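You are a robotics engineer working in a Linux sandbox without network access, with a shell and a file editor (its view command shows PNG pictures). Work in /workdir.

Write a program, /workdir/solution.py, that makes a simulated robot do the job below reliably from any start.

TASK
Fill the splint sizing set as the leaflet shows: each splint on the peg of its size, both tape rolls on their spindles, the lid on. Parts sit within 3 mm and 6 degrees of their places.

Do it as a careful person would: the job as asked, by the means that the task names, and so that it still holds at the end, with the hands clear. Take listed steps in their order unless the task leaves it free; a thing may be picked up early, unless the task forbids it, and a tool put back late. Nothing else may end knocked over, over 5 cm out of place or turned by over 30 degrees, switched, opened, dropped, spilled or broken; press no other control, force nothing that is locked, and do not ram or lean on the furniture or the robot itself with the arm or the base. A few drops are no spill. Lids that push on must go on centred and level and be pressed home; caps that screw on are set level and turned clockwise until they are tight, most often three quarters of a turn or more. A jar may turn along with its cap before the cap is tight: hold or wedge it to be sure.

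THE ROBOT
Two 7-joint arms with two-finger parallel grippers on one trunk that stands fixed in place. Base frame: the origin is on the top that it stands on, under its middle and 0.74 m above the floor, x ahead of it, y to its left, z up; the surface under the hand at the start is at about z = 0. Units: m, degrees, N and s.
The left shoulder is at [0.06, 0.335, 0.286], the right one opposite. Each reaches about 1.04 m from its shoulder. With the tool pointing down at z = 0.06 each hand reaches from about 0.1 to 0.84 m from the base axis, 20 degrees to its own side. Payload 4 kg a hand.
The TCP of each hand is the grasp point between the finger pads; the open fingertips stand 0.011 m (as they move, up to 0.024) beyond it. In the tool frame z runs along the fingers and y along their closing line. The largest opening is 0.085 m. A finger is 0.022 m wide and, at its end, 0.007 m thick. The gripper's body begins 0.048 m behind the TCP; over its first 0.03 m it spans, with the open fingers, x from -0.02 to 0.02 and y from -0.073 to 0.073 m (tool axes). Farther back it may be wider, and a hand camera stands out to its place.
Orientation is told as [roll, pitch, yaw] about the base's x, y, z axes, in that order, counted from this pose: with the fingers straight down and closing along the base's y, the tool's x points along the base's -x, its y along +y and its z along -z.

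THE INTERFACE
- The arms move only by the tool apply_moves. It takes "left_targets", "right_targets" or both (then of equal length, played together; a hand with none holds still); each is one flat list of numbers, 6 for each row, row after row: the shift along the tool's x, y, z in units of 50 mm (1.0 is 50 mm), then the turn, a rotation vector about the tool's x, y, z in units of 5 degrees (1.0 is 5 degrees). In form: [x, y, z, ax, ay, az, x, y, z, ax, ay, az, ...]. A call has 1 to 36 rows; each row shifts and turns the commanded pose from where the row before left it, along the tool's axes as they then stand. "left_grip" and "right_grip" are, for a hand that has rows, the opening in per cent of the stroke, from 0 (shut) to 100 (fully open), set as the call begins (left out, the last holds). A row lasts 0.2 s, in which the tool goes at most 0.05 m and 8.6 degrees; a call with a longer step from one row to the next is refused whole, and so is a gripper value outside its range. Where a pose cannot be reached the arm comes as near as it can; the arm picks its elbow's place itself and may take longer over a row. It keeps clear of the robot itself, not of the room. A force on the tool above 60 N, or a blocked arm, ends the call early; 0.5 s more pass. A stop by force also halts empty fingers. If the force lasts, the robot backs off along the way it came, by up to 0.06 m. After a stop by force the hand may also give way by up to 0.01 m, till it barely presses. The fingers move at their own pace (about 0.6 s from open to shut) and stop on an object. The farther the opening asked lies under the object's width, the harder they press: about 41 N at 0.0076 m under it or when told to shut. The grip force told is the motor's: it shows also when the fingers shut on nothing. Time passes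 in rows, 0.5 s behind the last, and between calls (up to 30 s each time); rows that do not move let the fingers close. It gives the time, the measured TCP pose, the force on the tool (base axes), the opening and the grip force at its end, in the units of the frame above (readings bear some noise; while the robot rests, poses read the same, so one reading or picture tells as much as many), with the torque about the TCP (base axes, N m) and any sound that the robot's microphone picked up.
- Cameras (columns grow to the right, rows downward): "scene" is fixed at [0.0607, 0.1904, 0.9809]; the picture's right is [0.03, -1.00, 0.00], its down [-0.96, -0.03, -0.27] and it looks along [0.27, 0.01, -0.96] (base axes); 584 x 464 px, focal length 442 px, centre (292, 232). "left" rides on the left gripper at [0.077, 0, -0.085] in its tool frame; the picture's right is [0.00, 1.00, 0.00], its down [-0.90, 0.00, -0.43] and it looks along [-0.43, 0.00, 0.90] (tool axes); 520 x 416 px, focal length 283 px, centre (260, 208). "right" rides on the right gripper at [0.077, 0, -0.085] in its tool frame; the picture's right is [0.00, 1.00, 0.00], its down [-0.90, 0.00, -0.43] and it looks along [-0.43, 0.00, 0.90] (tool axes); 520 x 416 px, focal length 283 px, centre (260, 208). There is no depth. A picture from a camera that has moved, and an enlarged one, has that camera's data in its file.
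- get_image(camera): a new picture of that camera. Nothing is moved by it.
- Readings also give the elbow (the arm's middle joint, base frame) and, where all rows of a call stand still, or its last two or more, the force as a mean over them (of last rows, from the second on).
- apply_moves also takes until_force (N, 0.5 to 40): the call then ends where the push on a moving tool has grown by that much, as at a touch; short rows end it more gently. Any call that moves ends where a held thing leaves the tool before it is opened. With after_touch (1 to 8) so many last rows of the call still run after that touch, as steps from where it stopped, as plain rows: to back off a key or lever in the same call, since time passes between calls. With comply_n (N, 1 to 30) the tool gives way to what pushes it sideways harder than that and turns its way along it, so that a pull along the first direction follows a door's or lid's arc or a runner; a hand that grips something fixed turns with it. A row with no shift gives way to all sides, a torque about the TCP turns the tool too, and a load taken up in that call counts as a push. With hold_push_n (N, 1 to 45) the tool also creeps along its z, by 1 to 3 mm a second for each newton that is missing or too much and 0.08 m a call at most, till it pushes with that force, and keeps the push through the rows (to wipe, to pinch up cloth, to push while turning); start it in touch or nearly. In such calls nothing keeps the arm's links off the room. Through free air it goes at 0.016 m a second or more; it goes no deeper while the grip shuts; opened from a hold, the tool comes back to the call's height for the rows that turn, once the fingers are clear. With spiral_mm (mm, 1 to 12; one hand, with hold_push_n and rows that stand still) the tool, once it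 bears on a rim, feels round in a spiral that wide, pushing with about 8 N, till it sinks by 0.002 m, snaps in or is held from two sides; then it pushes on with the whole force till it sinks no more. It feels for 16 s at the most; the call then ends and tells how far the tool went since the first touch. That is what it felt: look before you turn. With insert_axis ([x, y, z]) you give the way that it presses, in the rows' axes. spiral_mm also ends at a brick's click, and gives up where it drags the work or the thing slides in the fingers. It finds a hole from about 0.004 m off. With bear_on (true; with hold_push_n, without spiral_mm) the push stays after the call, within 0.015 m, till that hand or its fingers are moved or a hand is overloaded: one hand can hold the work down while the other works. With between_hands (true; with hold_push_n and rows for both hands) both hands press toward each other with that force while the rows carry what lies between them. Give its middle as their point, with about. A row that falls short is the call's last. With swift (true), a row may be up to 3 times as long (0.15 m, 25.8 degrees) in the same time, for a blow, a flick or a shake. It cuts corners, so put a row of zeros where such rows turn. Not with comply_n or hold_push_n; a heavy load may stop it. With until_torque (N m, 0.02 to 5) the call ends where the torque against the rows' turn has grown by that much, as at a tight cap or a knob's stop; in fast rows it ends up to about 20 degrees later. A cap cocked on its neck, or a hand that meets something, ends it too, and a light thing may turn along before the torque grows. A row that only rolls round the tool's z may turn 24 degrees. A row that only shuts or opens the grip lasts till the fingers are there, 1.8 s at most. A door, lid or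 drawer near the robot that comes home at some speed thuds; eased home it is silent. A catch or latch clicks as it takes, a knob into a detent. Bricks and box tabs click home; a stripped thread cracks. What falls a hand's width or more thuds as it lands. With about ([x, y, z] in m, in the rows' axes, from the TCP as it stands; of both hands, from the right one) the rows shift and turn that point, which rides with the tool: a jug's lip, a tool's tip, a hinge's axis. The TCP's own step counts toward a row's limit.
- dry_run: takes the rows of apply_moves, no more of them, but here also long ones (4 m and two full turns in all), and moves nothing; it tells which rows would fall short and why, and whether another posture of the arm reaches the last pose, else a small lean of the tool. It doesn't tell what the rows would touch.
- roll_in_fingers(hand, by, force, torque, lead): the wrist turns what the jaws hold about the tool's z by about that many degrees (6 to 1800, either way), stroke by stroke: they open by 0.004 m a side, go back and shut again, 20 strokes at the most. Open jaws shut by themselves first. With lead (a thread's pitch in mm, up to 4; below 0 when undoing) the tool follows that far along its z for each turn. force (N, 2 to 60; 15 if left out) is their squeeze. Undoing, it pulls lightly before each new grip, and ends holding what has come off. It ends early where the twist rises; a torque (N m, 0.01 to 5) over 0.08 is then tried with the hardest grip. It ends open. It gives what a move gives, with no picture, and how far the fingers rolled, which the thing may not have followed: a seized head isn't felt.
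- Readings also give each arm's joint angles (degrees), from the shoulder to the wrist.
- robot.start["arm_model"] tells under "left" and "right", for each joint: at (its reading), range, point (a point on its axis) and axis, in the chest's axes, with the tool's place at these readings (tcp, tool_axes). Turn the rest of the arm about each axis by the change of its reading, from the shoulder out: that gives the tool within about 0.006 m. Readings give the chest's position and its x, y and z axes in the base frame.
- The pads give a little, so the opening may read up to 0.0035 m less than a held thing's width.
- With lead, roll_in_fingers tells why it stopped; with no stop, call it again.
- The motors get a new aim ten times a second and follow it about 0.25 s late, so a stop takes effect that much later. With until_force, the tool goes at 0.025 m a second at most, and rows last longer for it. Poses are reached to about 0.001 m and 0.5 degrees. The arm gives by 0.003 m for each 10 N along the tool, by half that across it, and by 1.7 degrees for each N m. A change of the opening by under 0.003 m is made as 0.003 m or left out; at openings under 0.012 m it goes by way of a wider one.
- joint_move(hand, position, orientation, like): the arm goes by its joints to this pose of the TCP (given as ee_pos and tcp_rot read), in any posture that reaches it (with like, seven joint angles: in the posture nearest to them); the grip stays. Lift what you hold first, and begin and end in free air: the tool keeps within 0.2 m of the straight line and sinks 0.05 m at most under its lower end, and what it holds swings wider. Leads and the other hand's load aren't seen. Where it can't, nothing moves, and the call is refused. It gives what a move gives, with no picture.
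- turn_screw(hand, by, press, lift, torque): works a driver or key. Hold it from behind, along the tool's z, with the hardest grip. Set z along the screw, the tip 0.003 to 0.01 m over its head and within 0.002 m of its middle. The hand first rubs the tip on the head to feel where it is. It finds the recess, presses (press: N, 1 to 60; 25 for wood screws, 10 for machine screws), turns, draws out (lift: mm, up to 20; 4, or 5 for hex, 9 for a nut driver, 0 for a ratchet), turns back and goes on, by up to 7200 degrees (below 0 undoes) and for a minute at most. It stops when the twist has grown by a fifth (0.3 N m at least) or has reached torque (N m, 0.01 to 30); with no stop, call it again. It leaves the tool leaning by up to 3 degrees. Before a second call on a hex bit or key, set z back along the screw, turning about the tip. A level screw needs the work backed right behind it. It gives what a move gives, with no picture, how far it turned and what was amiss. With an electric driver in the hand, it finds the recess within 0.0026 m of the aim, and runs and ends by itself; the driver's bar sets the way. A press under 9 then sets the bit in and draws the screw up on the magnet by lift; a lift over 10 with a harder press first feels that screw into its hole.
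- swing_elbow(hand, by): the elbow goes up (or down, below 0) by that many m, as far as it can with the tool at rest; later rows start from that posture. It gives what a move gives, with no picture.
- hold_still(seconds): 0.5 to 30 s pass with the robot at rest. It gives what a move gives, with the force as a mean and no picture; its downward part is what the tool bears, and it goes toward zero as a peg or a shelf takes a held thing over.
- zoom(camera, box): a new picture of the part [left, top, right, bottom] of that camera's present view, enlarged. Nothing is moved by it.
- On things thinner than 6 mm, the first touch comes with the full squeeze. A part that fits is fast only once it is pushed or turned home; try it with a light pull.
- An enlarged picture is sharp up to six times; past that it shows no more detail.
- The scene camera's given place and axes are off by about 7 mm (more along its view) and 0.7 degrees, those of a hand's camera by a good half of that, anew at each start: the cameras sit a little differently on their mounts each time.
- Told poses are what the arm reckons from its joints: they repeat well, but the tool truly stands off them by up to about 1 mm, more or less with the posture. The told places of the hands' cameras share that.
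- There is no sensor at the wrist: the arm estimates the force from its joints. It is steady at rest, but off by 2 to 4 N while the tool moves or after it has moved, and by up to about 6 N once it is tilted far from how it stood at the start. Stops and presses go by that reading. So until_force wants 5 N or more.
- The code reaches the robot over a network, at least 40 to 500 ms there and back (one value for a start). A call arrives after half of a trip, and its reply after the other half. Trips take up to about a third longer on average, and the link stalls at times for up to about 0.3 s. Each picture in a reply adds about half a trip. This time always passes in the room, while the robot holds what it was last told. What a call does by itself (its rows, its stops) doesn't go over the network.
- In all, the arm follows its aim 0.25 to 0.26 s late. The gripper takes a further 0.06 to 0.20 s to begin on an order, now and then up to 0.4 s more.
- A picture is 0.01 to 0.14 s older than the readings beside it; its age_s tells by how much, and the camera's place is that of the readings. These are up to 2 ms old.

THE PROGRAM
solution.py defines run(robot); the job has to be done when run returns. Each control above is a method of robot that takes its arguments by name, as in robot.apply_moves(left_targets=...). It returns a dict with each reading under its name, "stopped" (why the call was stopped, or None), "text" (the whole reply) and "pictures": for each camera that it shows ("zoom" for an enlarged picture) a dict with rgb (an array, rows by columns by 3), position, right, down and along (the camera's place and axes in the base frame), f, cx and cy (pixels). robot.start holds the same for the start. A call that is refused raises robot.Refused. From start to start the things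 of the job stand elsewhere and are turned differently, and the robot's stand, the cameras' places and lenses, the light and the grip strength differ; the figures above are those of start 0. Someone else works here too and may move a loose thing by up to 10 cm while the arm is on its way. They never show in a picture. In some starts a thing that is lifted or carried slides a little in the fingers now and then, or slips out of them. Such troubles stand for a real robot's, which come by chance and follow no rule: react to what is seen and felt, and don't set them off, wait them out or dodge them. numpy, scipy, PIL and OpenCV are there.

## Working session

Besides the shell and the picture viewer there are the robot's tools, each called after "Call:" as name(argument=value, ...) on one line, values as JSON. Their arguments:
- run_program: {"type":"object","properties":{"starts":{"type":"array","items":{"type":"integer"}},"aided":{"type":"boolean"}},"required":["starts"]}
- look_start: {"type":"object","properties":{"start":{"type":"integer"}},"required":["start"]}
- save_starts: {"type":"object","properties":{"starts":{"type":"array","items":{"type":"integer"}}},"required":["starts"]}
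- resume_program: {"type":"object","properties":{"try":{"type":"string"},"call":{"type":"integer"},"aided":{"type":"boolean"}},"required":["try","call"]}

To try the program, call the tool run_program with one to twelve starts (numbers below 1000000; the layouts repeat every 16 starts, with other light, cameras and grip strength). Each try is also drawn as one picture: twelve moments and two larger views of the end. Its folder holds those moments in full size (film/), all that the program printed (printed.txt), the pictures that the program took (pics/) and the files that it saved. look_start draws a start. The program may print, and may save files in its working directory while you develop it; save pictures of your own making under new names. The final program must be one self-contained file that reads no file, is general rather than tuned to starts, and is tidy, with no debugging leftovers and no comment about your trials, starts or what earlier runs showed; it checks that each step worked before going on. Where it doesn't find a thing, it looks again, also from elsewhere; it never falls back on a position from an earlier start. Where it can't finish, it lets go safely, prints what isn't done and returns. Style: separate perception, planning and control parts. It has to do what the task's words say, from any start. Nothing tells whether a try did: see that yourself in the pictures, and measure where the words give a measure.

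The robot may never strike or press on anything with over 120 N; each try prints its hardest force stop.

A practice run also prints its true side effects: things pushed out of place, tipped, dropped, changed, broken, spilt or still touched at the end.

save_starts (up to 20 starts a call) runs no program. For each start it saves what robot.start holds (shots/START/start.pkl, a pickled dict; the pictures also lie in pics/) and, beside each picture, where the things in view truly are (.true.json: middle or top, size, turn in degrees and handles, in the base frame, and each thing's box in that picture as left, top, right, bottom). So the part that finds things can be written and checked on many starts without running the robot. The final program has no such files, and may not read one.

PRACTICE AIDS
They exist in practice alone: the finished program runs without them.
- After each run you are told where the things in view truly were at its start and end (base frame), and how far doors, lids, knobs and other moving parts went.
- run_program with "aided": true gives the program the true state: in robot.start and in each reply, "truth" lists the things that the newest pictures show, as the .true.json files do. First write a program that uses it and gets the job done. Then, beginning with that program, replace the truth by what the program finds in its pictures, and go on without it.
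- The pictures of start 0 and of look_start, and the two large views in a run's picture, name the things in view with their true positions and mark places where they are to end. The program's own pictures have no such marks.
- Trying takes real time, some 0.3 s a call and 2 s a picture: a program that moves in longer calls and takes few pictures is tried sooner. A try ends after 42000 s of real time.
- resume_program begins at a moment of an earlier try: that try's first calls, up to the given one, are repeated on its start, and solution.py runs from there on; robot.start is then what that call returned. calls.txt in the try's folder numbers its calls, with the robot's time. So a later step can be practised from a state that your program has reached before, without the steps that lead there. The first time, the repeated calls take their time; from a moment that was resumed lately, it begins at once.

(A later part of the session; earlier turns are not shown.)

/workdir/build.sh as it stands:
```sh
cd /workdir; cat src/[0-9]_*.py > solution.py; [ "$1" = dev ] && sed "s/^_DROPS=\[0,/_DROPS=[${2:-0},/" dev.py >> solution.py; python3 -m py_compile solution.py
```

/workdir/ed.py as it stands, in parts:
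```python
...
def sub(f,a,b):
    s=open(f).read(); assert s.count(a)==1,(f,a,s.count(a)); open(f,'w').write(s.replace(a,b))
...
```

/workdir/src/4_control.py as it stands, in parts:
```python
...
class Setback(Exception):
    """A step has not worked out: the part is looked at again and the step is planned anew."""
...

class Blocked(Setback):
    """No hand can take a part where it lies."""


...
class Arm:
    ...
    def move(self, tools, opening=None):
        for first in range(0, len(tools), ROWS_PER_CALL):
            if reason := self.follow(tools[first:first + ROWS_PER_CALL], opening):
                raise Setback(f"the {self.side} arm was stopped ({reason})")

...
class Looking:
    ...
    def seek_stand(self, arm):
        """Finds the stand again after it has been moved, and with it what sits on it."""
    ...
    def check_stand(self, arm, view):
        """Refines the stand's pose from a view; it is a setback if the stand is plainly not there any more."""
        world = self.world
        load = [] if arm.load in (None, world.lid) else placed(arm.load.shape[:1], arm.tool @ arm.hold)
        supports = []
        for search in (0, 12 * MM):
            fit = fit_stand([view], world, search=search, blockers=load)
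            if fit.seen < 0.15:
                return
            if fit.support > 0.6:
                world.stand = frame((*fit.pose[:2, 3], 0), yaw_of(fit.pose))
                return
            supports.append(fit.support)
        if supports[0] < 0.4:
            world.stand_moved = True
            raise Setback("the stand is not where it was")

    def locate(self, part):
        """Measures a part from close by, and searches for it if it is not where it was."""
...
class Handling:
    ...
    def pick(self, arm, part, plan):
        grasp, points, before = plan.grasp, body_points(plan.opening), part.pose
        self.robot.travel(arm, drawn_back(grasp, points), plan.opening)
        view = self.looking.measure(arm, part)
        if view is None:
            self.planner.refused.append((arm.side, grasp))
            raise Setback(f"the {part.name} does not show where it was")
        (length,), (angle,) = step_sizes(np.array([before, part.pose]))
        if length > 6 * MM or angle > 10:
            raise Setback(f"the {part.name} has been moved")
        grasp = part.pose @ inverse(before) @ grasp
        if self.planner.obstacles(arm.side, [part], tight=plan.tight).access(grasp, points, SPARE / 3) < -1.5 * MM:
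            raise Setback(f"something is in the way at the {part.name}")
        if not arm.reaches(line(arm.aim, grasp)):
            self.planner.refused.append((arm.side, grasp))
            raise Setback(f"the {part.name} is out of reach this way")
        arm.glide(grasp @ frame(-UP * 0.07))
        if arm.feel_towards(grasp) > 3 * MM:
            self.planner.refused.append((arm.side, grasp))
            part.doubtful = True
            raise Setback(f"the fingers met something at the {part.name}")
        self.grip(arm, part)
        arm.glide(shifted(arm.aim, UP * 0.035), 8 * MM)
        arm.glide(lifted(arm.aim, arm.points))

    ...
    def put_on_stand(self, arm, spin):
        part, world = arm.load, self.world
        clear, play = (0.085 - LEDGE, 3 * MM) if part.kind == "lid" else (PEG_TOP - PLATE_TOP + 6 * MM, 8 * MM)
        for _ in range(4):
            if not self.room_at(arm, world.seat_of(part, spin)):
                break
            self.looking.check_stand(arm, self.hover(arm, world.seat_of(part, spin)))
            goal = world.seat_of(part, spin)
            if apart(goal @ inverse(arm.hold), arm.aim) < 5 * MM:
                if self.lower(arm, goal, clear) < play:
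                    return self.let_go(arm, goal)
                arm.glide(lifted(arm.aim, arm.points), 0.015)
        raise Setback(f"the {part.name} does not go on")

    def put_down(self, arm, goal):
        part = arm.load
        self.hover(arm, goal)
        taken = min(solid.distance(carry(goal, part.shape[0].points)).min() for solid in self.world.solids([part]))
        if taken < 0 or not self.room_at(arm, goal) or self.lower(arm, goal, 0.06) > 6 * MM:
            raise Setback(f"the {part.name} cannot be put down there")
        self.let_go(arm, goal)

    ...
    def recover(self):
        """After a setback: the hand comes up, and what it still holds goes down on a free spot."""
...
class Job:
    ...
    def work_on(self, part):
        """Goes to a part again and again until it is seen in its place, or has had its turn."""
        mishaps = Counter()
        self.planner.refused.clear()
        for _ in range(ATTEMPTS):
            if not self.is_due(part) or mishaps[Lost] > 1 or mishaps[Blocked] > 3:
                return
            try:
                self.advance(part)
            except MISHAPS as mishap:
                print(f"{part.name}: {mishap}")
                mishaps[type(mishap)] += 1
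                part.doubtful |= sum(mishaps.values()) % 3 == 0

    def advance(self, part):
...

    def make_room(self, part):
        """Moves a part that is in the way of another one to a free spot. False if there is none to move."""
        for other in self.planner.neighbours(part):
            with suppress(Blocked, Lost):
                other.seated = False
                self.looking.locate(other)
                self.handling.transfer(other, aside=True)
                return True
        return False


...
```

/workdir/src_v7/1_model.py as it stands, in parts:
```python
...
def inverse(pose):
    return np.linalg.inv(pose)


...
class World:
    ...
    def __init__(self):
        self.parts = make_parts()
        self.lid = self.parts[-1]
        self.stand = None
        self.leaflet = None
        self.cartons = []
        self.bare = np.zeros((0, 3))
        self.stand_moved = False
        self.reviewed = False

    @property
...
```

```bash
cd /workdir; sed -n '/^def standing/,/^def track_parts/p' src/2_perception.py; cat dev.py; cat ed.py
```

```text
def standing_round(view, part, world):
    """Yields where a view shows a splint or roll standing on the table, by its colour and its edges."""
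    unknown = accounted_for(view, part, world, anywhere=False)
    mask = view.colour_mask(part.colour) * (1 - unknown)
    matches = [match_outline(patch, part, mask, unknown) for patch in patches(view, part, mask, part.centre[2])]
    for match in sorted(matches, key=lambda match: -match.score)[:5]:
        if match.score < 0.35:
            break
        fit = fit_outline([view], [part.body], match.pose, (0.01, 0.01, 1 * MM), 0.01, 2 * MM)
        if fit.support >= 0.5 and fit.seen >= 0.4:
            middle = carry(fit.pose, part.centre)
            sharpness = min(1.0, view.scale(middle) * part.width / 20)
            yield Sighting(frame(middle * (1, 1, 0), part.yaw), middle, match.score * fit.support * sharpness)


def standing_lid(view, lid, world):
    """Yields where a view shows the lid standing on the table, by its handle."""
    for patch in stray_patches(view, lid, world, lid.centre[2]):
        guess = max((frame(patch.point * (1, 1, 0), lid.yaw + turn) for turn in range(-90, 90, 5)),
                    key=lambda pose: overlap([patch], lid, pose))
        if apart(guess, world.stand) < 0.11 or overlap([patch], lid, guess) < 0.65:
            continue
        if (fit := fit_lid([view], world, guess)).support > 0.9:
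            middle = carry(fit.pose, lid.centre)
            yield Sighting(fit.pose, middle, fit.support * min(1.0, view.scale(middle) / 700))


def standing(views, part, world):
    """Where a part may stand on the table, the likeliest first."""
    finder, merged = standing_lid if part.kind == "lid" else standing_round, []
    for match in sorted((match for view in views for match in finder(view, part, world)), key=lambda m: -m.score):
        same = [other for other in merged if np.linalg.norm(other.middle - match.middle) < 0.03]
        if same:
            same[0].score += match.score
        elif all(np.linalg.norm(match.middle - twin) > 0.03 for twin in twins(part, world)):
            merged.append(match)
    return sorted(merged, key=lambda match: -match.score)


def track_parts(view, world, skip=None):


# ---------------- DEV LAYER ----------------
import time as _time, sys as _sys, pickle as _pickle
np.set_printoptions(precision=1, suppress=True, linewidth=200)
_T=[0.0]; _N=[0]; _LOG=open('dev.txt','w'); _TRUE={}; _JOB=[None]; _LAST={}
def _log(*a): print(f'[{_T[0]:.0f}s c{_N[0]}]',*a,file=_LOG,flush=True)
def _p(pose): return 'None' if pose is None else f'{pose[:3,3]*1e3} y{yaw_of(pose):.1f} t{tilt_of(pose):.1f}'
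def lean_of(tool):
    along = -tool[:3, 2]
    return np.degrees(np.arctan2(along @ heading(yaw_of(tool)), along[2]))
def _key(t):
    n=t['name']
    if 'splint' in n: return n.split()[0]
    if 'tape' in n: return 'tape'
    return {'sizing set lid':'navy','sizing stand':'stand'}.get(n,n)
def _truth(r):
    tr=r.get('truth')
    if not tr: return
    things=[t for t in (tr['things'] if isinstance(tr,dict) else tr) if 'centre' in t]
    tapes=[t for t in things if 'tape' in t['name']]
    for t in things:
        k=_key(t); c=np.array(t['centre'])
        if k=='tape':
            if len(tapes)==2: k='tape%d'%[x is t for x in tapes].index(True)
            else: k=min([x for x in ('tape0','tape1') if x in _TRUE] or ['tape0'],key=lambda x:np.linalg.norm(_TRUE[x][0]-c) if x in _TRUE else 0)
        old=_TRUE.get(k); _TRUE[k]=(c,t['yaw'],t['tilt'])
        J=_JOB[0]; held=[a.load.colour for a in J.robot.arms.values() if a.load is not None] if J else []
        if held: _LAST['held']=held[0]
        if old is not None and not k.startswith(_LAST.get('held','?')):
            if np.linalg.norm(old[0]-c)>.0019 or abs(wrap(old[1]-t['yaw']))>1.5 or abs(old[2]-t['tilt'])>1.5:
                _log('## TRUTH moved',k,old[0]*1e3,old[1:],'->',c*1e3,t['yaw'],t['tilt'])
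def _err(p,pose):
    m=carry(pose,UP*p.height/2); ks=[k for k in _TRUE if k.startswith(p.colour)]
    if not ks: return ''
    c,y,t=min((_TRUE[k] for k in ks),key=lambda x:np.linalg.norm(x[0]-m))
    return f' | true-est {(c-m)*1e3} y{wrap(y-yaw_of(pose)):.0f} tilt {t}/{tilt_of(pose):.0f}'
class _Spy:
    def __init__(s,r):
        s._r=r; s.start=dict(r.start); s.Refused=r.Refused; _truth(r.start)
        if 'left' not in s.start.get('pictures',{}):
            r.hold_still(seconds=1); s.start=dict(r.hold_still(seconds=.5)); s.start['pictures']={k:r.get_image(camera=k)['pictures'][k] for k in('left','right','scene')}
    def __getattr__(s,n):
        f=getattr(s._r,n)
        def g(**k):
            try: r=f(**k)
            except s._r.Refused as e: _log('REFUSED',n,e); raise
            if _N[0]>2000: raise SystemExit('too many calls')
            _N[0]+=1; _T[0]=r.get('t',_T[0]) or _T[0]
            if r.get('stopped'): _log('  stop:',n,r['stopped'][:130])
            if n=='dry_run' and 'every row' not in r['text']: _log('  dry:',r['text'][:300])
            if r.get('sound') or 'hear' in r['text'] or 'thud' in r['text']: _log('  sound:',r.get('sound'),[l for l in r['text'].split('\n') if 'hear' in l or 'thud' in l])
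            if n in('get_image','zoom'): _truth(r)
            return r
        return g
def _wrap(owner,name,show):
    f=owner[name] if isinstance(owner,dict) else getattr(owner,name)
    def g(*a,**k):
        try: r=f(*a,**k)
        except Setback as e: _log('  !!',name,e) if name=='advance' else _log('  ~',name,e); raise
        except Exception as e:
            import traceback; _log('  !!ERR',traceback.format_exc()); raise
        m=show(r,*a,**k)
        if m: _log(name,m)
        return r
    if isinstance(owner,dict): owner[name]=g
    else: setattr(owner,name,staticmethod(g) if isinstance(owner.__dict__[name],staticmethod) else g)
_G=globals()
_f=lambda r:f'{_p(r.pose)} sup {r.support:.2f} seen {r.seen:.2f}'
_wrap(Job,'__init__',lambda r,s,*a:_JOB.__setitem__(0,s))
_wrap(_G,'fit_stand',lambda r,*a,**k:_f(r))
_wrap(_G,'fit_lid',lambda r,v,w,*a,**k:_f(r)+_err(w.lid,r.pose))
_wrap(_G,'fit_resting',lambda r,v,p,*a:p.colour+' '+_f(r)+_err(p,r.pose))
_wrap(_G,'fit_on_post',lambda r,v,p,w:p.colour+f' d{(r.pose-w.seat_of(p))[:3,3]*1e3} sup {r.support:.2f} seen {r.seen:.2f} col {colour_share(v,p,r.pose):.2f}'+_err(p,r.pose))
def _held(r,v,p,tool,hold,*a,**k):
    h=inverse(tool)@r.pose; m=UP*p.height/2 if p.kind!='lid' else UP*.082
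    return f'{p.colour} d{(carry(h,m)-carry(hold,m))*1e3} rot{Rotation.from_matrix(h[:3,:3]@hold[:3,:3].T).as_rotvec(degrees=True)} sup {r.support:.2f} seen {r.seen:.2f} col {colour_share(v,p,r.pose):.2f}'+_err(p,tool@hold)
_wrap(_G,'fit_held',_held)
_wrap(_G,'best_spin',lambda r,s:f'{None if r is None else round(wrap(r),1)} max {s.max():.1f}')
_best=best_spin
def _spin(r,v,p,w):
    if p.colour not in _TRUE: return ''
    ty=_TRUE[p.colour][1]; b=_best(r); e=v.eye-p.middle
    return f'SPIN {p.colour} post {int(w.on_stand(p))} off {wrap(bearing(v,p.middle)-ty+90):.0f} elev {np.degrees(np.arctan2(np.hypot(*e[:2]),e[2])):.0f} max {r.max():.1f} err {None if b is None else round(wrap(b-ty),1)}'
_wrap(_G,'spin_scores',_spin)
_wrap(_G,'calibrate_mount',lambda r,c,*a:f'{c.mount[:3,3]*1e3} {Rotation.from_matrix(c.mount[:3,:3]).as_rotvec(degrees=True)*10}/10 {_p(r)}')
_wrap(Planner,'transfer',lambda r,s,p,*a:f'== {p.name} '+('None' if r is None else f'{r.side} yaw {yaw_of(r.grasp):.0f} lean {lean_of(r.grasp):.0f} open {r.opening*1e3:.0f} {'TIGHT ' if r.tight else ''}{'ENDWISE ' if p.width_in(inverse(r.grasp)@p.pose)!=p.width else ''}spin {r.spin} goal {_p(r.goal)}'))
_wrap(Looking,'survey',lambda r,s:' '.join([_p(s.world.stand),'leaf',_p(s.world.leaflet)]+[p.colour+str(None if p.pose is None else (p.pose[:2,3]*1e3).round()) for p in s.world.parts]))
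_wrap(Arm,'feel_towards',lambda r,s,g,*a,**k:f'short {r*1e3:.1f} err{(s.tool-g)[:3,3]*1e3}')
_wrap(Arm,'set_opening',lambda r,s,o:f'{o*1e3:.1f} -> {s.opening*1e3:.1f} F {s.squeeze}')
_wrap(Robot,'drive',lambda r,s,a,g,*b:f'{a.side} {(g[:3,3]*1e3).round()} y{yaw_of(g):.0f} l{lean_of(g):.0f} roll {a.roll:.0f} elb {np.linalg.norm(a.elbow-Posture(a.side,a.tool).elbow[0])*1e3:.0f}'+(f' w {a.opening*1e3:.1f} F {a.squeeze}' if a.load else ''))
_wrap(World,'in_place',lambda r,s,p:f'{p.name} {r} {_p(inverse(s.seat_of(p))@p.pose)}' if s.on_stand(p) else '')
_wrap(_G,'fit_fallen',lambda r,f,v,p,w:p.colour+' '+_f(r)+_err(p,r.pose))
_wrap(Looking,'examine',lambda r,s,p:f'{p.colour} {r}')
_wrap(Looking,'guesses',lambda r,*a:str([(g[:2,3]*1e3).round() for g in r]))
_wrap(Looking,'review',lambda r,s:'#R flagged '+str([p.colour for p in s.world.parts[:-1] if not p.seated]))
_wrap(Job,'advance',lambda *a,**k:'')
_wrap(Arm,'turn_joints',lambda r,s,g,a:f'{s.side} -> {s.angles} want {a} err{(s.tool-g)[:3,3]*1e3}')
_wrap(Planner,'untwist',lambda r,*a:f'from {a[-2]} '+('NONE' if r is None else f'rise {(r[0]-a[-3])[2,3]:.2f}'))
_wrap(Robot,'back_out',lambda r,s,a:str(a.dead_ends))
_wrap(Job,'make_room',lambda r,s,p:f'#R {p.colour} {r}')
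_settle0=Arm.settle
def _settle(s):
    t=s.tool; _settle0(s); _LAST['settle']=(s.tool-t)[:3,3]*1e3
Arm.settle=_settle
_DROPS=[0,0.2]
_drive0=Robot.drive; _RNG=[None]
def _dropdrive(s,arm,goal,opening=None):
    if _RNG[0] is None: _RNG[0]=np.random.default_rng(int(np.asarray(s.robot.start['pictures']['scene']['rgb']).sum()))
    if arm.load is not None and _DROPS[0]>0 and apart(arm.aim,goal)>.05 and _RNG[0].random()<_DROPS[1]*(2.5 if arm.load.kind=='roll' else .7):
        path=s.planner.route(s.obstacles(arm),arm.aim,goal,arm.roll,arm.points)
        if path and len(path)>3 and arm.reaches(path[:10]):
            k=int(_RNG[0].integers(1,min(8,len(path)-1))); _DROPS[0]-=1
            arm.move(path[:k]); arm.follow(path[k:k+2],arm.load_width+3*MM)
            raise Setback(f'FORCED DROP {arm.load.colour} at {(path[k][:3,3]*1e3).round()}')
    return _drive0(s,arm,goal,opening)
Robot.drive=_dropdrive
_run=run
def run(robot):
    t=_time.process_time(); _run(_Spy(robot)); _log('END cpu',round(_time.process_time()-t))
    for k,v in _TRUE.items(): _log('TRUE',k,v[0]*1e3,v[1:])
P,L,C,M='src/2_perception.py','src/3_planning.py','src/4_control.py','src/1_model.py'
def sub(f,a,b):
    s=open(f).read(); assert s.count(a)==1,(f,a,s.count(a)); open(f,'w').write(s.replace(a,b))
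def cut(f,a,z,b):
    """replace from a (incl.) up to z (excl.)"""
    s=open(f).read(); assert s.count(a)==1,(f,a,s.count(a)); i=s.index(a); j=s.index(z,i+1) if z else len(s); open(f,'w').write(s[:i]+b+s[j:])
```

```bash
cd /workdir; python3 - <<'E'
from ed import *
sub(C,'''class Blocked(Setback):''','''class Touched(Setback):
    """The hand or its load has met something where nothing was expected."""


class Blocked(Setback):''')
sub(C,'''raise Setback(f"the {self.side} arm was stopped ({reason})")''','''raise Touched(f"the {self.side} arm was stopped ({reason})")''')
sub(C,'''raise Setback(f"the fingers met something at the {part.name}")''','''raise Touched(f"the fingers met something at the {part.name}")''')
sub(C,'''raise Setback(f"the {part.name} does not go on")''','''raise Touched(f"the {part.name} does not go on")''')
sub(C,'''            raise Setback(f"the {part.name} cannot be put down there")''','''            self.planner.refused.append((arm.side, goal @ inverse(arm.hold)))
            raise Touched(f"the {part.name} cannot be put down there")''')
sub(C,'''                mishaps[type(mishap)] += 1
''','''                mishaps[type(mishap)] += 1
                self.world.lid_unsure |= isinstance(mishap, Touched)
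''')
sub(C,'''        world = self.world
        self.handling.recover()
        if world.stand_moved:
            self.looking.seek_stand(self.robot.active)
            world.stand_moved = False
        self.looking.locate(part)
''','''        world = self.world
        self.handling.recover()
        self.catch_up(part)
        self.looking.locate(part)
''')
sub(C,'''    def make_room(self, part):''','''    def catch_up(self, part):
        """Finds the large things again if they may have been moved; the clear lid easily goes unnoticed."""
        world = self.world
        if world.stand_moved:
            self.looking.seek_stand(self.robot.active)
        look_at_lid = world.lid_unsure and part is not world.lid
        world.stand_moved = world.lid_unsure = False
        if look_at_lid:
            with suppress(Lost):
                self.looking.locate(world.lid)

    def make_room(self, part):''')
sub(M,'''        self.stand_moved = False
''','''        self.stand_moved = False
        self.lid_unsure = False
''')
E
sh build.sh dev 0; awk 'length>120' src/*.py | wc -l
```

```text
0
```

Call:
run_program(starts=[112], aided=true)

```text
start 112: the program ran to its end; ended at 938 s after 706 calls; force stops 0; side effects: none; picture: runs/031_start112/film.png
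truly, at the start (base frame, m): sizing stand middle [0.371, 0.224, 0.025], turned -139.0 degrees; white mallet splint middle [0.537, 0.343, 0.02], turned 27.0 degrees; yellow mallet splint middle [0.176, 0.17, 0.021], turned -171.0 degrees; orange mallet splint middle [0.296, -0.019, 0.022], turned -175.0 degrees; red mallet splint middle [0.552, 0.254, 0.023], turned 103.0 degrees; purple mallet splint middle [0.212, 0.108, 0.024], turned 89.0 degrees; green mallet splint middle [0.496, 0.448, 0.026], turned -7.0 degrees; black mallet splint middle [0.273, 0.336, 0.027], turned -164.0 degrees; strapping tape roll middle [0.573, 0.48, 0.013], turned 120.0 degrees; strapping tape roll middle [0.166, 0.053, 0.013], turned 64.0 degrees; sizing set lid middle [0.46, 0.09, 0.047], turned -134.0 degrees; sizing set leaflet middle [0.593, -0.038, 0.133], turned -137.0 degrees
truly, at the end (base frame, m): sizing stand middle [0.371, 0.223, 0.025], turned -139.0 degrees; white mallet splint middle [0.43, 0.312, 0.042], turned -139.0 degrees; yellow mallet splint middle [0.395, 0.282, 0.043], turned -138.0 degrees; orange mallet splint middle [0.361, 0.251, 0.044], turned -138.0 degrees; red mallet splint middle [0.326, 0.221, 0.045], turned -139.0 degrees; purple mallet splint middle [0.468, 0.268, 0.046], turned -139.0 degrees; blue mallet splint middle [0.433, 0.238, 0.047], turned -137.0 degrees; green mallet splint middle [0.399, 0.207, 0.048], turned -139.0 degrees; black mallet splint middle [0.364, 0.177, 0.049], turned -139.0 degrees; strapping tape roll middle [0.321, 0.141, 0.035], turned 89.0 degrees; strapping tape roll middle [0.283, 0.183, 0.035], turned 93.0 degrees; sizing set lid middle [0.372, 0.223, 0.061], turned -139.0 degrees; sizing set leaflet middle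 [0.593, -0.038, 0.133], turned -137.0 degrees; set sleeves carton middle [0.237, -0.414, 0.06], turned -133.0 degrees
green splint (size 7): the green splint (size 7) does not go on
green splint (size 7): the green splint (size 7) cannot be put down there
green splint (size 7): the fingers have missed the green splint (size 7)
The set is filled and closed.
```

```bash
cd /workdir; n=$(grep -n "== green" runs/031_start112/dev.txt | head -1 | cut -d: -f1); sed -n "$n,+125p" runs/031_start112/dev.txt | cut -c1-210 | grep -v -E "fit_lid|SPIN|best_spin"
```

```text
[149s c104] transfer == green splint (size 7) left yaw 144 lean 0 open 39 spin 0 goal [398.2 207.9  22. ] y-138.4 t0.0
[156s c106] drive right [ 355. -278.  396.] y-170 l0 roll -0 elb 5
[161s c108] untwist from [ 35.   35.6 -30.2  99.9  22.4  50.7  31.4] rise 0.00
[163s c109] turn_joints left -> [ 15.7  31.7  -0.7 100.7   0.5  47.7  51.1] want [ 15.1  31.7   0.  100.8   0.1  47.6  51.4] err[ 0.2 -0.2 -0.1]
[163s c109] drive left [497. 448. 122.] y144 l0 roll 51 elb 8
[164s c112] fit_resting green [497.2 448.2   0. ] y-6.3 t0.0 sup 0.98 seen 1.00 | true-est [-1.2 -0.2 -0.1] y-1 tilt 0/0
[172s c115] feel_towards short -0.3 err[ 0.5 -0.  -0.3]
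[173s c116] set_opening 23.7 -> 28.1 F 20.0
[174s c119] fit_held green d[ 0.3 -0.2  0.1] rot[ 0.3 -1.1  0. ] sup 0.96 seen 0.58 col 0.94 | true-est [-0.3 -0.4 -0.1] y-1 tilt 0/0
[183s c123] untwist from [  9.2  26.7 -38.9 116.8  24.   44.3 124.3] rise 0.00
[186s c124] turn_joints left -> [-20.7  21.2   1.  117.8  -0.1  41.  148.8] want [-20.   21.3   0.  117.8   0.2  40.9 148.3] err[-0.3  0.1  0.3]
[186s c124] drive left [398. 208. 131.] y12 l-0 roll 149 elb 4 w 27.5 F 18.1
[187s c127] fit_held green d[-0.4 -0.2  0.7] rot[ 0.1 -0.3 -0. ] sup 0.95 seen 0.60 col 0.90 | true-est [-0.5 -0.2 -0.1] y-11 tilt 0/0
[187s c127] fit_stand [371.4 223.4  -0. ] y-138.7 t0.0 sup 0.92 seen 0.62
[194s c130] feel_towards short 1.2 err[-0.2  0.1  1.2]
[195s c131] set_opening 39.2 -> 38.8 F 0.0
[198s c134] fit_stand [371.6 223.4  -0. ] y-138.8 t0.0 sup 0.86 seen 0.68
[198s c135] fit_on_post green d[ 0. -0.  0.] sup 0.96 seen 1.00 col 0.72 | true-est [-0.9 -0.4 -0.1] y-11 tilt 0/0
[198s c135] in_place green splint (size 7) False [0. 0. 0.] y-11.7 t0.0
[203s c137] drive left [368. 261. 173.] y120 l30 roll 122 elb 9
[204s c139] fit_stand [371.2 224.   -0.1] y-138.7 t0.0 sup 0.89 seen 0.75
[204s c140] fit_on_post green d[-0.3 -0.2  0. ] sup 0.99 seen 1.00 col 0.77 | true-est [-0.2 -0.9 -0.1] y1 tilt 0/0
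[204s c140] in_place green splint (size 7) False [ 0.3 -0.1  0. ] y-11.8 t0.0
[204s c140] transfer == green splint (size 7) left yaw 54 lean 0 open 39 spin 0 goal [398.5 208.1  22. ] y-138.7 t0.0
[209s c142] drive left [398. 208. 138.] y54 l0 roll 111 elb 10
[210s c144] fit_stand [371.6 223.6  -0. ] y-138.7 t0.0 sup 0.94 seen 0.61
[210s c145] fit_on_post green d[-0.2  0.1  0. ] sup 0.91 seen 1.00 col 0.76 | true-est [-0.7 -0.7 -0.1] y0 tilt 0/0
[217s c148] feel_towards short -0.9 err[-0.   0.4 -0.9]
[219s c149] set_opening 23.7 -> 28.1 F 19.4
[220s c152] fit_held green d[ 0.  -0.3  0.9] rot[ 0.2 -0.2  0. ] sup 0.72 seen 0.58 col 0.86 | true-est [-0.7 -0.8 -0.1] y0 tilt 0/0
[226s c156] drive left [399. 208. 131.] y65 l-0 roll 101 elb 14 w 27.5 F 18.7
[227s c159] fit_held green d[ 0.7  0.1 10.5] rot[-0.1  4.3 -0. ] sup 0.65 seen 0.66 col 0.81 | true-est [ -0.6  -0.6 -14.4] y6 tilt 0/0
[227s c159] fit_stand [371.4 223.5  -0.1] y-138.7 t0.0 sup 0.92 seen 0.55
[234s c162]   stop: apply_moves stopped in row 13 (left hand): the force on the tool changed by as much as was asked; the commanded pose now lies on the row's lin
[234s c162] feel_towards short 6.8 err[-0.1 -0.1  6.8]
[235s c163] set_opening 39.2 -> 39.6 F 0.2
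[238s c166] fit_stand [371.4 223.8  -0.1] y-138.7 t0.0 sup 0.93 seen 0.69
[238s c167] fit_on_post green d[ 0.4 -0.2  0. ] sup 0.86 seen 1.00 col 0.77 | true-est [-0.1 -0.6 -0.1] y8 tilt 0/0
[238s c167] in_place green splint (size 7) False [-0.2  0.4  0. ] y7.8 t0.0
[242s c169] drive left [349. 258. 232.] y135 l30 roll 81 elb 32
[244s c171] fit_stand [371.3 224.3  -0. ] y-138.8 t0.0 sup 0.84 seen 0.78
[244s c172] fit_on_post green d[0.1 0.1 0. ] sup 0.92 seen 1.00 col 0.76 | true-est [ 0.3 -1.4 -0.1] y-0 tilt 0/0
[244s c172] in_place green splint (size 7) False [-0.1 -0.   0. ] y7.8 t0.0
[244s c172] transfer == green splint (size 7) left yaw 73 lean 0 open 39 spin 0 goal [398.6 208.4  22. ] y-138.8 t0.0
[248s c174] drive left [399. 208. 138.] y73 l0 roll 95 elb 23
[249s c176] fit_stand [371.4 223.6  -0.1] y-138.7 t0.0 sup 0.92 seen 0.68
[249s c177] fit_on_post green d[ 0.5 -0.2  0. ] sup 0.92 seen 1.00 col 0.79 | true-est [-0.3 -0.5 -0.1] y-0 tilt 0/0
[257s c180] feel_towards short 0.1 err[0.6 0.5 0.1]
[258s c181] set_opening 23.7 -> 28.1 F 19.5
[259s c184] fit_held green d[-0.3 -0.4  1. ] rot[ 0.1 -0.3  0. ] sup 0.94 seen 0.59 col 0.90 | true-est [-0.5 -0.3 -0.1] y-0 tilt 0/0
[264s c188] drive left [399. 208. 132.] y66 l0 roll 102 elb 19 w 28.1 F 18.9
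[266s c191] fit_held green d[-0.4 -0.3  1.1] rot[-0.  -0.3  0. ] sup 0.96 seen 0.59 col 0.95 | true-est [-0.  -0.1 -0.4] y-0 tilt 0/0
[266s c191] fit_stand [372.1 223.6  -0.1] y-138.7 t0.0 sup 0.92 seen 0.57
[273s c194] feel_towards short 1.9 err[ 0.1 -0.4  1.9]
[274s c195] set_opening 39.2 -> 39.6 F 0.1
[277s c198] fit_stand [371.7 223.5  -0.1] y-138.8 t0.0 sup 0.94 seen 0.68
[277s c199] fit_on_post green d[ 0.4 -0.2  0. ] sup 0.88 seen 1.00 col 0.77 | true-est [-0.4 -0.4 -0.1] y9 tilt 0/0
[277s c199] in_place green splint (size 7) False [-0.2  0.4  0. ] y8.3 t0.0
[282s c201] drive left [349. 258. 232.] y135 l30 roll 82 elb 30
[283s c203] fit_stand [371.5 224.2  -0. ] y-138.7 t0.0 sup 0.83 seen 0.78
[283s c204] fit_on_post green d[0.1 0.1 0. ] sup 0.93 seen 1.00 col 0.75 | true-est [ 0.1 -1.4 -0.1] y0 tilt 0/0
[283s c204] in_place green splint (size 7) False [-0.1 -0.   0. ] y7.9 t0.0
[283s c204] transfer == green splint (size 7) left yaw 73 lean 0 open 39 spin 0 goal [398.8 208.3  22. ] y-138.7 t0.0
[287s c206] drive left [399. 208. 138.] y73 l0 roll 94 elb 21
[288s c208] fit_stand [372.2 223.7  -0.1] y-138.7 t0.0 sup 0.93 seen 0.69
[288s c209] fit_on_post green d[ 0.5 -0.1  0. ] sup 0.89 seen 1.00 col 0.78 | true-est [-0.9 -0.6 -0.1] y1 tilt 0/0
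[296s c212] feel_towards short -0.1 err[ 0.1 -0.1 -0.1]
[297s c213] set_opening 23.7 -> 28.1 F 19.4
[298s c216] fit_held green d[-0.1 -0.3  1.1] rot[-0.  -0.2  0. ] sup 0.92 seen 0.59 col 0.89 | true-est [-0.7 -0.7 -0.1] y1 tilt 0/0
[304s c220] drive left [399. 208. 132.] y65 l-0 roll 101 elb 17 w 27.2 F 18.0
[305s c223] fit_held green d[ 4.4 -0.5  4.8] rot[ 0.1  8.8 -0.1] sup 0.51 seen 0.56 col 0.68 | true-est [ -0.2  -0.5 -20.4] y6 tilt 1/0
[305s c223] fit_stand [372.2 223.4  -0.1] y-138.6 t0.0 sup 0.92 seen 0.57
[310s c226]   stop: apply_moves stopped in row 6 (left hand): the force on the tool changed by as much as was asked; the commanded pose now lies on the row's line
[310s c226] feel_towards short 22.4 err[ 0.  -0.2 22.4]
[314s c229] drive left [399. 207. 132.] y66 l-0 roll 100 elb 13 w 27.2 F 17.4
[315s c232] fit_held green d[ 4.4 -0.4  4.6] rot[ 0.1  9.  -0.1] sup 0.50 seen 0.57 col 0.67 | true-est [ -0.1  -0.7 -20.9] y6 tilt 0/0
[315s c232] fit_stand [372.3 223.7  -0.1] y-138.7 t0.0 sup 0.91 seen 0.57
[320s c235]   stop: apply_moves stopped in row 6 (left hand): the force on the tool changed by as much as was asked; the commanded pose now lies on the row's line
[320s c235] feel_towards short 22.6 err[ 0.2  0.3 22.6]
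[323s c238] drive left [400. 208. 132.] y66 l-0 roll 99 elb 10 w 27.2 F 20.1
[325s c241] fit_held green d[ 3.1 -1.   9.8] rot[ 0.2  6.4 -0.1] sup 0.58 seen 0.64 col 0.74 | true-est [ -0.6  -0.7 -20.1] y7 tilt 0/0
[325s c241] fit_stand [372.2 223.4  -0.1] y-138.7 t0.0 sup 0.91 seen 0.57
[330s c244]   stop: apply_moves stopped in row 5 (left hand): the force on the tool changed by as much as was asked; the commanded pose now lies on the row's line
[330s c244] feel_towards short 22.7 err[-0.  -0.1 22.7]
[333s c247] drive left [400. 207. 132.] y65 l-0 roll 98 elb 7 w 27.2 F 19.6
[334s c250] fit_held green d[ 2.7 -0.7 12.3] rot[ 0.2  3.9 -0. ] sup 0.53 seen 0.64 col 0.78 | true-est [  0.   -0.3 -20.6] y6 tilt 1/0
[334s c250] fit_stand [372.  223.2  -0.1] y-138.7 t0.0 sup 0.92 seen 0.57
[340s c253]   stop: apply_moves stopped in row 6 (left hand): the force on the tool changed by as much as was asked; the commanded pose now lies on the row's line
[340s c253] feel_towards short 22.7 err[ 0.4  0.4 22.7]
[341s c254]   !! advance the green splint (size 7) does not go on
[344s c256] drive left [390. 500. 132.] y124 l-0 roll 96 elb 44 w 26.9 F 19.4
[345s c259] fit_held green d[-1.2 -0.2 18.9] rot[-0.   6.9 -0. ] sup 0.53 seen 0.69 col 0.84 | true-est [ -0.1  -0.7 -20.9] y7 tilt 0/0
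[352s c262]   stop: apply_moves stopped in row 12 (left hand): the force on the tool changed by as much as was asked; the commanded pose now lies on the row's lin
[352s c262] feel_towards short 22.8 err[ 0.1  0.6 22.8]
[352s c262]   !! advance the green splint (size 7) cannot be put down there
```

```bash
cd /workdir; n=$(grep -n "cannot be put down there" runs/031_start112/dev.txt | head -1 | cut -d: -f1); sed -n "$n,+62p" runs/031_start112/dev.txt | cut -c1-200 | grep -v -E "fit_lid|SPIN|best_spin|fit_stand"; sed -n '/^def fit_held/,/^def /p' src/2_perception.py; grep fit_held runs/031_start112/dev.txt | awk -F'|' '{print $1 "|" $2}' | cut -c1-150 | tail -32
```

```text
[352s c262]   !! advance the green splint (size 7) cannot be put down there
[356s c265] drive left [390. 530. 132.] y144 l-0 roll 84 elb 58 w 26.9 F 19.9
[357s c268] fit_held green d[ 0.1 -0.2 21.1] rot[0.2 0.2 0. ] sup 0.70 seen 0.71 col 0.94 | true-est [  0.4  -0.5 -21. ] y7 tilt 0/0
[365s c271]   stop: apply_moves stopped in row 20 (left hand): the force on the tool changed by as much as was asked; the commanded pose now lies on the row's lin
[365s c271] feel_towards short 2.7 err[ 0.1 -0.   2.7]
[366s c272] set_opening 39.2 -> 38.8 F 0.0
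[372s c275] drive left [458.  86. 260.] y60 l6 roll 95 elb 6
[379s c280] drive left [393. 535. 165.] y60 l6 roll 160 elb 15
[380s c283] fit_resting green [390.7 530.    0. ] y-60.0 t0.0 sup 0.98 seen 1.00 | true-est [-0.7 -0.  -0.1] y7 tilt 0/0
[380s c283] transfer == green splint (size 7) left yaw 96 lean -0 open 39 spin 0 goal [399.3 207.3  22. ] y-138.7 t0.0
[383s c285] drive left [391. 530. 122.] y96 l-0 roll 127 elb 39
[384s c288] fit_resting green [390.5 530.    0. ] y-53.7 t0.0 sup 1.00 seen 1.00 | true-est [-0.5  0.  -0.1] y1 tilt 0/0
[392s c291] feel_towards short -0.5 err[ 0.1  0.3 -0.5]
[393s c292] set_opening 23.7 -> 24.0 F 0.2
[394s c293] set_opening 38.8 -> 38.8 F 0.0
[394s c293]   !! advance the fingers have missed the green splint (size 7)
[398s c296] drive left [389. 535. 165.] y105 l6 roll 126 elb 38
[405s c301] untwist from [ -1.7  30.3  53.5 107.4 -31.3  51.5  20.8] rise 0.00
[408s c302] turn_joints left -> [ 34.2  23.1   1.3 106.2   1.1  44.6 -10.5] want [ 35.1  23.3   0.  106.1   1.5  44.8 -11. ] err[ 0.3 -0.1  0.5]
[408s c302] drive left [418. 588. 165.] y-135 l6 roll -10 elb 3
[409s c305] fit_fallen green [422.7 594.5   0. ] y1.2 t0.0 sup 0.93 seen 1.00 | true-est [-0.7 -0.5 -0.1] y-67 tilt 0/0
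[409s c305] examine green True
[412s c308] fit_resting green [422.9 594.8   0. ] y1.2 t0.0 sup 0.96 seen 1.00 | true-est [-0.9 -0.8 -0.1] y-67 tilt 0/0
[418s c310] untwist from [  11.1   32.9   33.4   94.3  -14.2   61.6 -117.2] rise 0.00
[420s c311] turn_joints left -> [  32.5   30.6    0.4   93.2    4.7   60.5 -134.7] want [  32.5   30.5    0.    93.5    5.1   60.2 -135.1] err[-0.3  0.4 -0.1]
[420s c311] drive left [428. 593. 165.] y-15 l6 roll -135 elb 5
[421s c314] fit_resting green [422.3 594.4   0. ] y1.2 t0.0 sup 0.98 seen 1.00 | true-est [-0.3 -0.4 -0.1] y-67 tilt 0/0
[421s c314] transfer == green splint (size 7) left yaw -24 lean -0 open 39 spin 0 goal [399.3 207.3  22. ] y-138.7 t0.0
[424s c316] drive left [422. 594. 122.] y-24 l-0 roll -122 elb 14
[425s c319] fit_resting green [422.7 594.4   0. ] y-65.7 t0.0 sup 0.81 seen 1.00 | true-est [-0.7 -0.4 -0.1] y-0 tilt 0/0
[432s c322] feel_towards short -0.6 err[ 0.   0.  -0.6]
[434s c323] set_opening 23.7 -> 27.5 F 19.4
[435s c326] fit_held green d[ 0.1 -0.2  0.4] rot[-0.2 -0.7  0. ] sup 0.96 seen 0.59 col 0.88 | true-est [ 0.2 -0.5 -0.1] y-0 tilt 0/0
[442s c330] drive left [399. 207. 131.] y-97 l-0 roll -118 elb 63 w 27.5 F 19.3
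[444s c333] fit_held green d[-0.  -0.3  0.5] rot[-0.1 -0.5  0. ] sup 0.94 seen 0.58 col 0.87 | true-est [-0.3 -0.3  0.7] y-0 tilt 0/0
[451s c336] feel_towards short 1.9 err[ 0.6 -0.5  1.9]
[452s c337] set_opening 39.2 -> 39.6 F 0.1
[456s c341] fit_on_post green d[ 0.5 -0.1  0. ] sup 0.92 seen 1.00 col 0.74 | true-est [-0.7 -0.4 -0.1] y-0 tilt 0/0
[456s c341] in_place green splint (size 7) True [-0.3  0.3  0. ] y-0.3 t0.0
[456s c341] in_place green splint (size 7) True [-0.3  0.3  0. ] y-0.3 t0.0
[460s c343] untwist from [-16.1 -25.6 -26.8 139.  -10.   58.9 -21.4] rise 0.00
[464s c344] turn_joints left -> [-63.9 -21.5  -0.1 139.5   5.2  58.  -51.6] want [-64.8 -21.3   0.  139.5   5.4  58.  -52.5] err[-0.3  0.2  0.1]
[464s c344] drive left [144. 209. 222.] y165 l6 roll -52 elb 4
[465s c347] fit_resting blue [134.9 212.    0. ] y0.0 t0.0 sup 1.00 seen 1.00 | true-est [-0.9  0.   0. ] y-102 tilt 0/0
def fit_held(view, part, tool, hold):
    """A held part's pose; it may have slid along the pads and turned between them."""
    shape, turn = (LID_SHAPE[1:], (0.3, 8, 3)) if part.kind == "lid" else (part.shape, (0.3, 8, 0.3))
    if part.width_in(hold) != part.width:
        turn = 0.3
    best = Fit(tool @ hold, -1.0, 0.0)
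    for across, along in ((0, 0), (0, 5), (0, 11), (0, -5), (6, 3), (-6, 3)):
        guess = tool @ frame((across * MM, 0, along * MM)) @ hold
        fit = fit_outline([view], shape, guess, (5 * MM, 0.5 * MM, 5 * MM), turn, 2 * MM,
                          axes=tool[:3, :3], search=6 * MM)
        if fit.support > best.support + 0.1:
            best = fit
        if best.support > 0.9:
            break
    return best


def overlap(found, part, pose):
[227s c159] fit_held green d[ 0.7  0.1 10.5] rot[-0.1  4.3 -0. ] sup 0.65 seen 0.66 col 0.81 | true-est [ -0.6  -0.6 -14.4] y6 tilt 0/0
[259s c184] fit_held green d[-0.3 -0.4  1. ] rot[ 0.1 -0.3  0. ] sup 0.94 seen 0.59 col 0.90 | true-est [-0.5 -0.3 -0.1] y-0 tilt 0/0
[266s c191] fit_held green d[-0.4 -0.3  1.1] rot[-0.  -0.3  0. ] sup 0.96 seen 0.59 col 0.95 | true-est [-0.  -0.1 -0.4] y-0 tilt 0/0
[298s c216] fit_held green d[-0.1 -0.3  1.1] rot[-0.  -0.2  0. ] sup 0.92 seen 0.59 col 0.89 | true-est [-0.7 -0.7 -0.1] y1 tilt 0/0
[305s c223] fit_held green d[ 4.4 -0.5  4.8] rot[ 0.1  8.8 -0.1] sup 0.51 seen 0.56 col 0.68 | true-est [ -0.2  -0.5 -20.4] y6 tilt 1/0
[315s c232] fit_held green d[ 4.4 -0.4  4.6] rot[ 0.1  9.  -0.1] sup 0.50 seen 0.57 col 0.67 | true-est [ -0.1  -0.7 -20.9] y6 tilt 0/0
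[325s c241] fit_held green d[ 3.1 -1.   9.8] rot[ 0.2  6.4 -0.1] sup 0.58 seen 0.64 col 0.74 | true-est [ -0.6  -0.7 -20.1] y7 tilt 0/0
[334s c250] fit_held green d[ 2.7 -0.7 12.3] rot[ 0.2  3.9 -0. ] sup 0.53 seen 0.64 col 0.78 | true-est [  0.   -0.3 -20.6] y6 tilt 1/0
[345s c259] fit_held green d[-1.2 -0.2 18.9] rot[-0.   6.9 -0. ] sup 0.53 seen 0.69 col 0.84 | true-est [ -0.1  -0.7 -20.9] y7 tilt 0/0
[357s c268] fit_held green d[ 0.1 -0.2 21.1] rot[0.2 0.2 0. ] sup 0.70 seen 0.71 col 0.94 | true-est [  0.4  -0.5 -21. ] y7 tilt 0/0
[435s c326] fit_held green d[ 0.1 -0.2  0.4] rot[-0.2 -0.7  0. ] sup 0.96 seen 0.59 col 0.88 | true-est [ 0.2 -0.5 -0.1] y-0 tilt 0/0
[444s c333] fit_held green d[-0.  -0.3  0.5] rot[-0.1 -0.5  0. ] sup 0.94 seen 0.58 col 0.87 | true-est [-0.3 -0.3  0.7] y-0 tilt 0/0
[508s c370] fit_held blue d[-0.3  0.1  0.5] rot[-0.3 -0.9  0. ] sup 0.97 seen 0.54 col 0.91 | true-est [-0.3  0.5  0. ] y1 tilt 0/0
[516s c377] fit_held blue d[-0.4  0.1  0.6] rot[-0.2 -1.   0. ] sup 1.00 seen 0.54 col 0.87 | true-est [-0.1  0.2  0.2] y1 tilt 0/0
[569s c416] fit_held purple d[-0.5  0.3  1.2] rot[ 0.2  0.6 -0. ] sup 0.96 seen 0.61 col 0.92 | true-est [-0.  -0.6  0.1] y-0 tilt 0/0
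[578s c423] fit_held purple d[-0.4  0.3  1.2] rot[ 0.2  0.1 -0. ] sup 0.99 seen 0.59 col 0.93 | true-est [-0.  -0.   0.5] y-0 tilt 1/0
[611s c448] fit_held red d[ 1.   0.2 -0.8] rot[-0.  -1.7 -0. ] sup 0.92 seen 0.60 col 0.88 | true-est [-0.3 -0.5  0.2] y-1 tilt 0/0
[623s c456] fit_held red d[-0.1  0.3  0.3] rot[-0.1 -0.7 -0. ] sup 0.92 seen 0.62 col 0.82 | true-est [ 0.5 -0.3  0.3] y-0 tilt 0/0
[656s c481] fit_held orange d[ 0.4  0.1 -0.4] rot[-0.1 -1.6 -0. ] sup 0.98 seen 0.52 col 0.90 | true-est [-1.  -0.7  0.3] y0 tilt 0/0
[665s c488] fit_held orange d[ 0.9  0.2 -0.9] rot[-0.  -2.1 -0. ] sup 0.90 seen 0.51 col 0.88 | true-est [-0.1 -0.2  0.5] y1 tilt 0/0
[695s c513] fit_held yellow d[-0.1  0.2  0.6] rot[-0.1 -1.1  0. ] sup 1.00 seen 0.55 col 0.95 | true-est [ 0.5 -0.4  0.4] y-1 tilt 0/0
[703s c520] fit_held yellow d[0.1 0.2 0.1] rot[-0.  -1.2  0. ] sup 0.96 seen 0.55 col 0.96 | true-est [-0.2 -0.3 -0. ] y-12 tilt 0/0
[734s c545] fit_held yellow d[0.3 0.2 0.5] rot[-0.  -1.2  0. ] sup 0.96 seen 0.54 col 0.92 | true-est [-0.5  0.3  0.4] y1 tilt 0/0
[741s c552] fit_held yellow d[0.3 0.2 0.5] rot[-0.  -1.2  0. ] sup 1.00 seen 0.53 col 0.94 | true-est [-0.1 -0.8 -0.2] y0 tilt 0/0
[781s c579] fit_held white d[ 0.7 -0.3 -0.3] rot[-0.1 -0.9 -0. ] sup 1.00 seen 0.51 col 0.39 | true-est [-0.1 -0.3  0.4] y-0 tilt 0/0
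[795s c587] fit_held white d[ 0.7 -0.3 -0.2] rot[-0.2 -0.9  0. ] sup 0.98 seen 0.51 col 0.68 | true-est [-0.8 -0.   0. ] y-0 tilt 0/0
[825s c612] fit_held tape d[ 0.2 -0.3 -0. ] rot[-0.1 -0.1  0. ] sup 0.99 seen 0.85 col 0.98 | true-est [ 0.  -0.4  0.5] y120 tilt 0/0
[834s c619] fit_held tape d[ 0.2 -0.3 -0. ] rot[-0.1 -0.2  0. ] sup 0.98 seen 0.85 col 0.99 | true-est [ 0.  -0.   0.1] y120 tilt 0/0
[864s c644] fit_held tape d[ 0.1 -0.3  0.3] rot[ 0.  0. -0.] sup 1.00 seen 0.83 col 1.00 | true-est [-0.6  0.8  0.5] y64 tilt 0/0
[872s c651] fit_held tape d[ 0.1 -0.3  0.3] rot[ 0.  0. -0.] sup 0.98 seen 0.83 col 0.99 | true-est [-0.3  0.2 -0. ] y64 tilt 0/0
[917s c691] fit_held navy d[-0.3 -0.3  0.5] rot[-0.1 -0.9  0.2] sup 1.00 seen 0.60 col 0.83 | true-est [-0.1 -0.2  0.8] y-180 tilt 0/0
[924s c698] fit_held navy d[-0.4 -0.3  0.7] rot[-0.1 -1.   0.2] sup 1.00 seen 0.60 col 0.83 | true-est [-0.6 -0.3 -0.1] y-180 tilt 0/0
```

```bash
cd /workdir; sed -n '/^def fit_outline/,/^def /p' src/2_perception.py; sed -n '/^def colour_share/,/^def /p' src/2_perception.py; sed -n '/^def overlap/,/^def /p' src/2_perception.py
```

```text
def fit_outline(views, shape, pose, shift, turn, reach, blockers=(), axes=None, search=0.0, slack=0.25 * MM):
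    """Refines a pose. `shift` and `turn` are how far it may be off along and about `axes`,
    `reach` is how far edges are sought at first, and `search` how far the whole outline.
    The fit's support is the share of the outline that has an edge within `slack`."""
    axes = np.eye(3) if axes is None else axes
    middle = np.concatenate([solid.points for solid in shape]).mean(0)
    spread = np.concatenate([np.broadcast_to(shift, 3), np.radians(np.broadcast_to(turn, 3))]) + 1e-7
    masks = [view.robot_mask() | view.cover(nearer(view, blockers, carry(pose, middle)), 3) for view in views]
    total, support, seen = np.zeros(6), 0.0, 0.0
    stages = [None] * bool(search) + [1.0, 1.0, 0.6, 0.4, 0.25, 0.15, 0.0, 0.0]
    for stage in stages:
        pivot, solids = carry(pose, middle), placed(shape, pose)
        rows, offsets, widths, shares = [], [], [], []
        for view, mask in zip(views, masks):
            points, normals, share = outline_samples(view, solids, mask)
            shares.append(share)
            if len(points) < 8:
                continue
            pixels, local = view.project(points), view.local(points)
            width = max(2.5, (stage or 0) * reach * view.scale(pivot))
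            if stage is None:
                offset = normals @ view.best_shift(pixels, normals, max(3, search * view.scale(pivot)))
            else:
                offset, found = view.find_edges(pixels, normals, width)
                offset = np.where(found, offset, np.nan)
            depth = local[:, 2:]
            pull = np.hstack([normals, -(normals * local[:, :2]).sum(1, keepdims=True) / depth])
            pull = (view.focal / depth * pull) @ view.pose[:3, :3].T
            rows.append(np.hstack([pull @ axes, np.cross(points - pivot, pull) @ axes]))
            offsets.append(offset)
            widths.append(np.full(len(points), width))
        if not rows:
            return Fit(pose, 0.0, 0.0)
        rows, offsets, widths = np.concatenate(rows), np.concatenate(offsets), np.concatenate(widths)
        found = ~np.isnan(offsets)
        step = robust_step(rows[found], offsets[found], widths[found] / 4, total, spread)
        total += step
        pose = frame(pivot) @ twist(axes @ step[:3], axes @ step[3:]) @ frame(-pivot) @ pose
        near = np.clip(slack * max(view.scale(pivot) for view in views), 1.0, 6 * slack / MM)
        support = np.count_nonzero(np.abs(offsets[found] - rows[found] @ step) < near) / len(offsets)
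        seen = max(shares)
    return Fit(pose, support, seen)


def robust_step(rows, offsets, widths, so_far, spread):
def colour_share(view, part, pose):
    """How much of what is visible of a part's outline has the part's colour."""
    inside = view.cover([part.body.at(pose)])
    inside &= 1 - (view.robot_mask() | view.cover(placed(part.shape[1:2] * (part.kind == "roll"), pose)))
    return view.colour_mask(part.colour)[inside > 0].sum() / (inside.sum() + 1)


def confirm(wide, close, part, world):
def overlap(found, part, pose):
    """How well a part's silhouettes match its patches, from 0 to 1."""
    body, total = Solid(carry(pose, part.body.points)), 0.0
    for patch in found:
        outline = patch.view.outline(body)
        shared = cv2.intersectConvexConvex(outline, patch.outline)[0] if len(outline) > 2 else 0.0
        total += shared / (cv2.contourArea(outline) + cv2.contourArea(patch.outline) - shared)
    return total / len(found)


def crossing(found):
```

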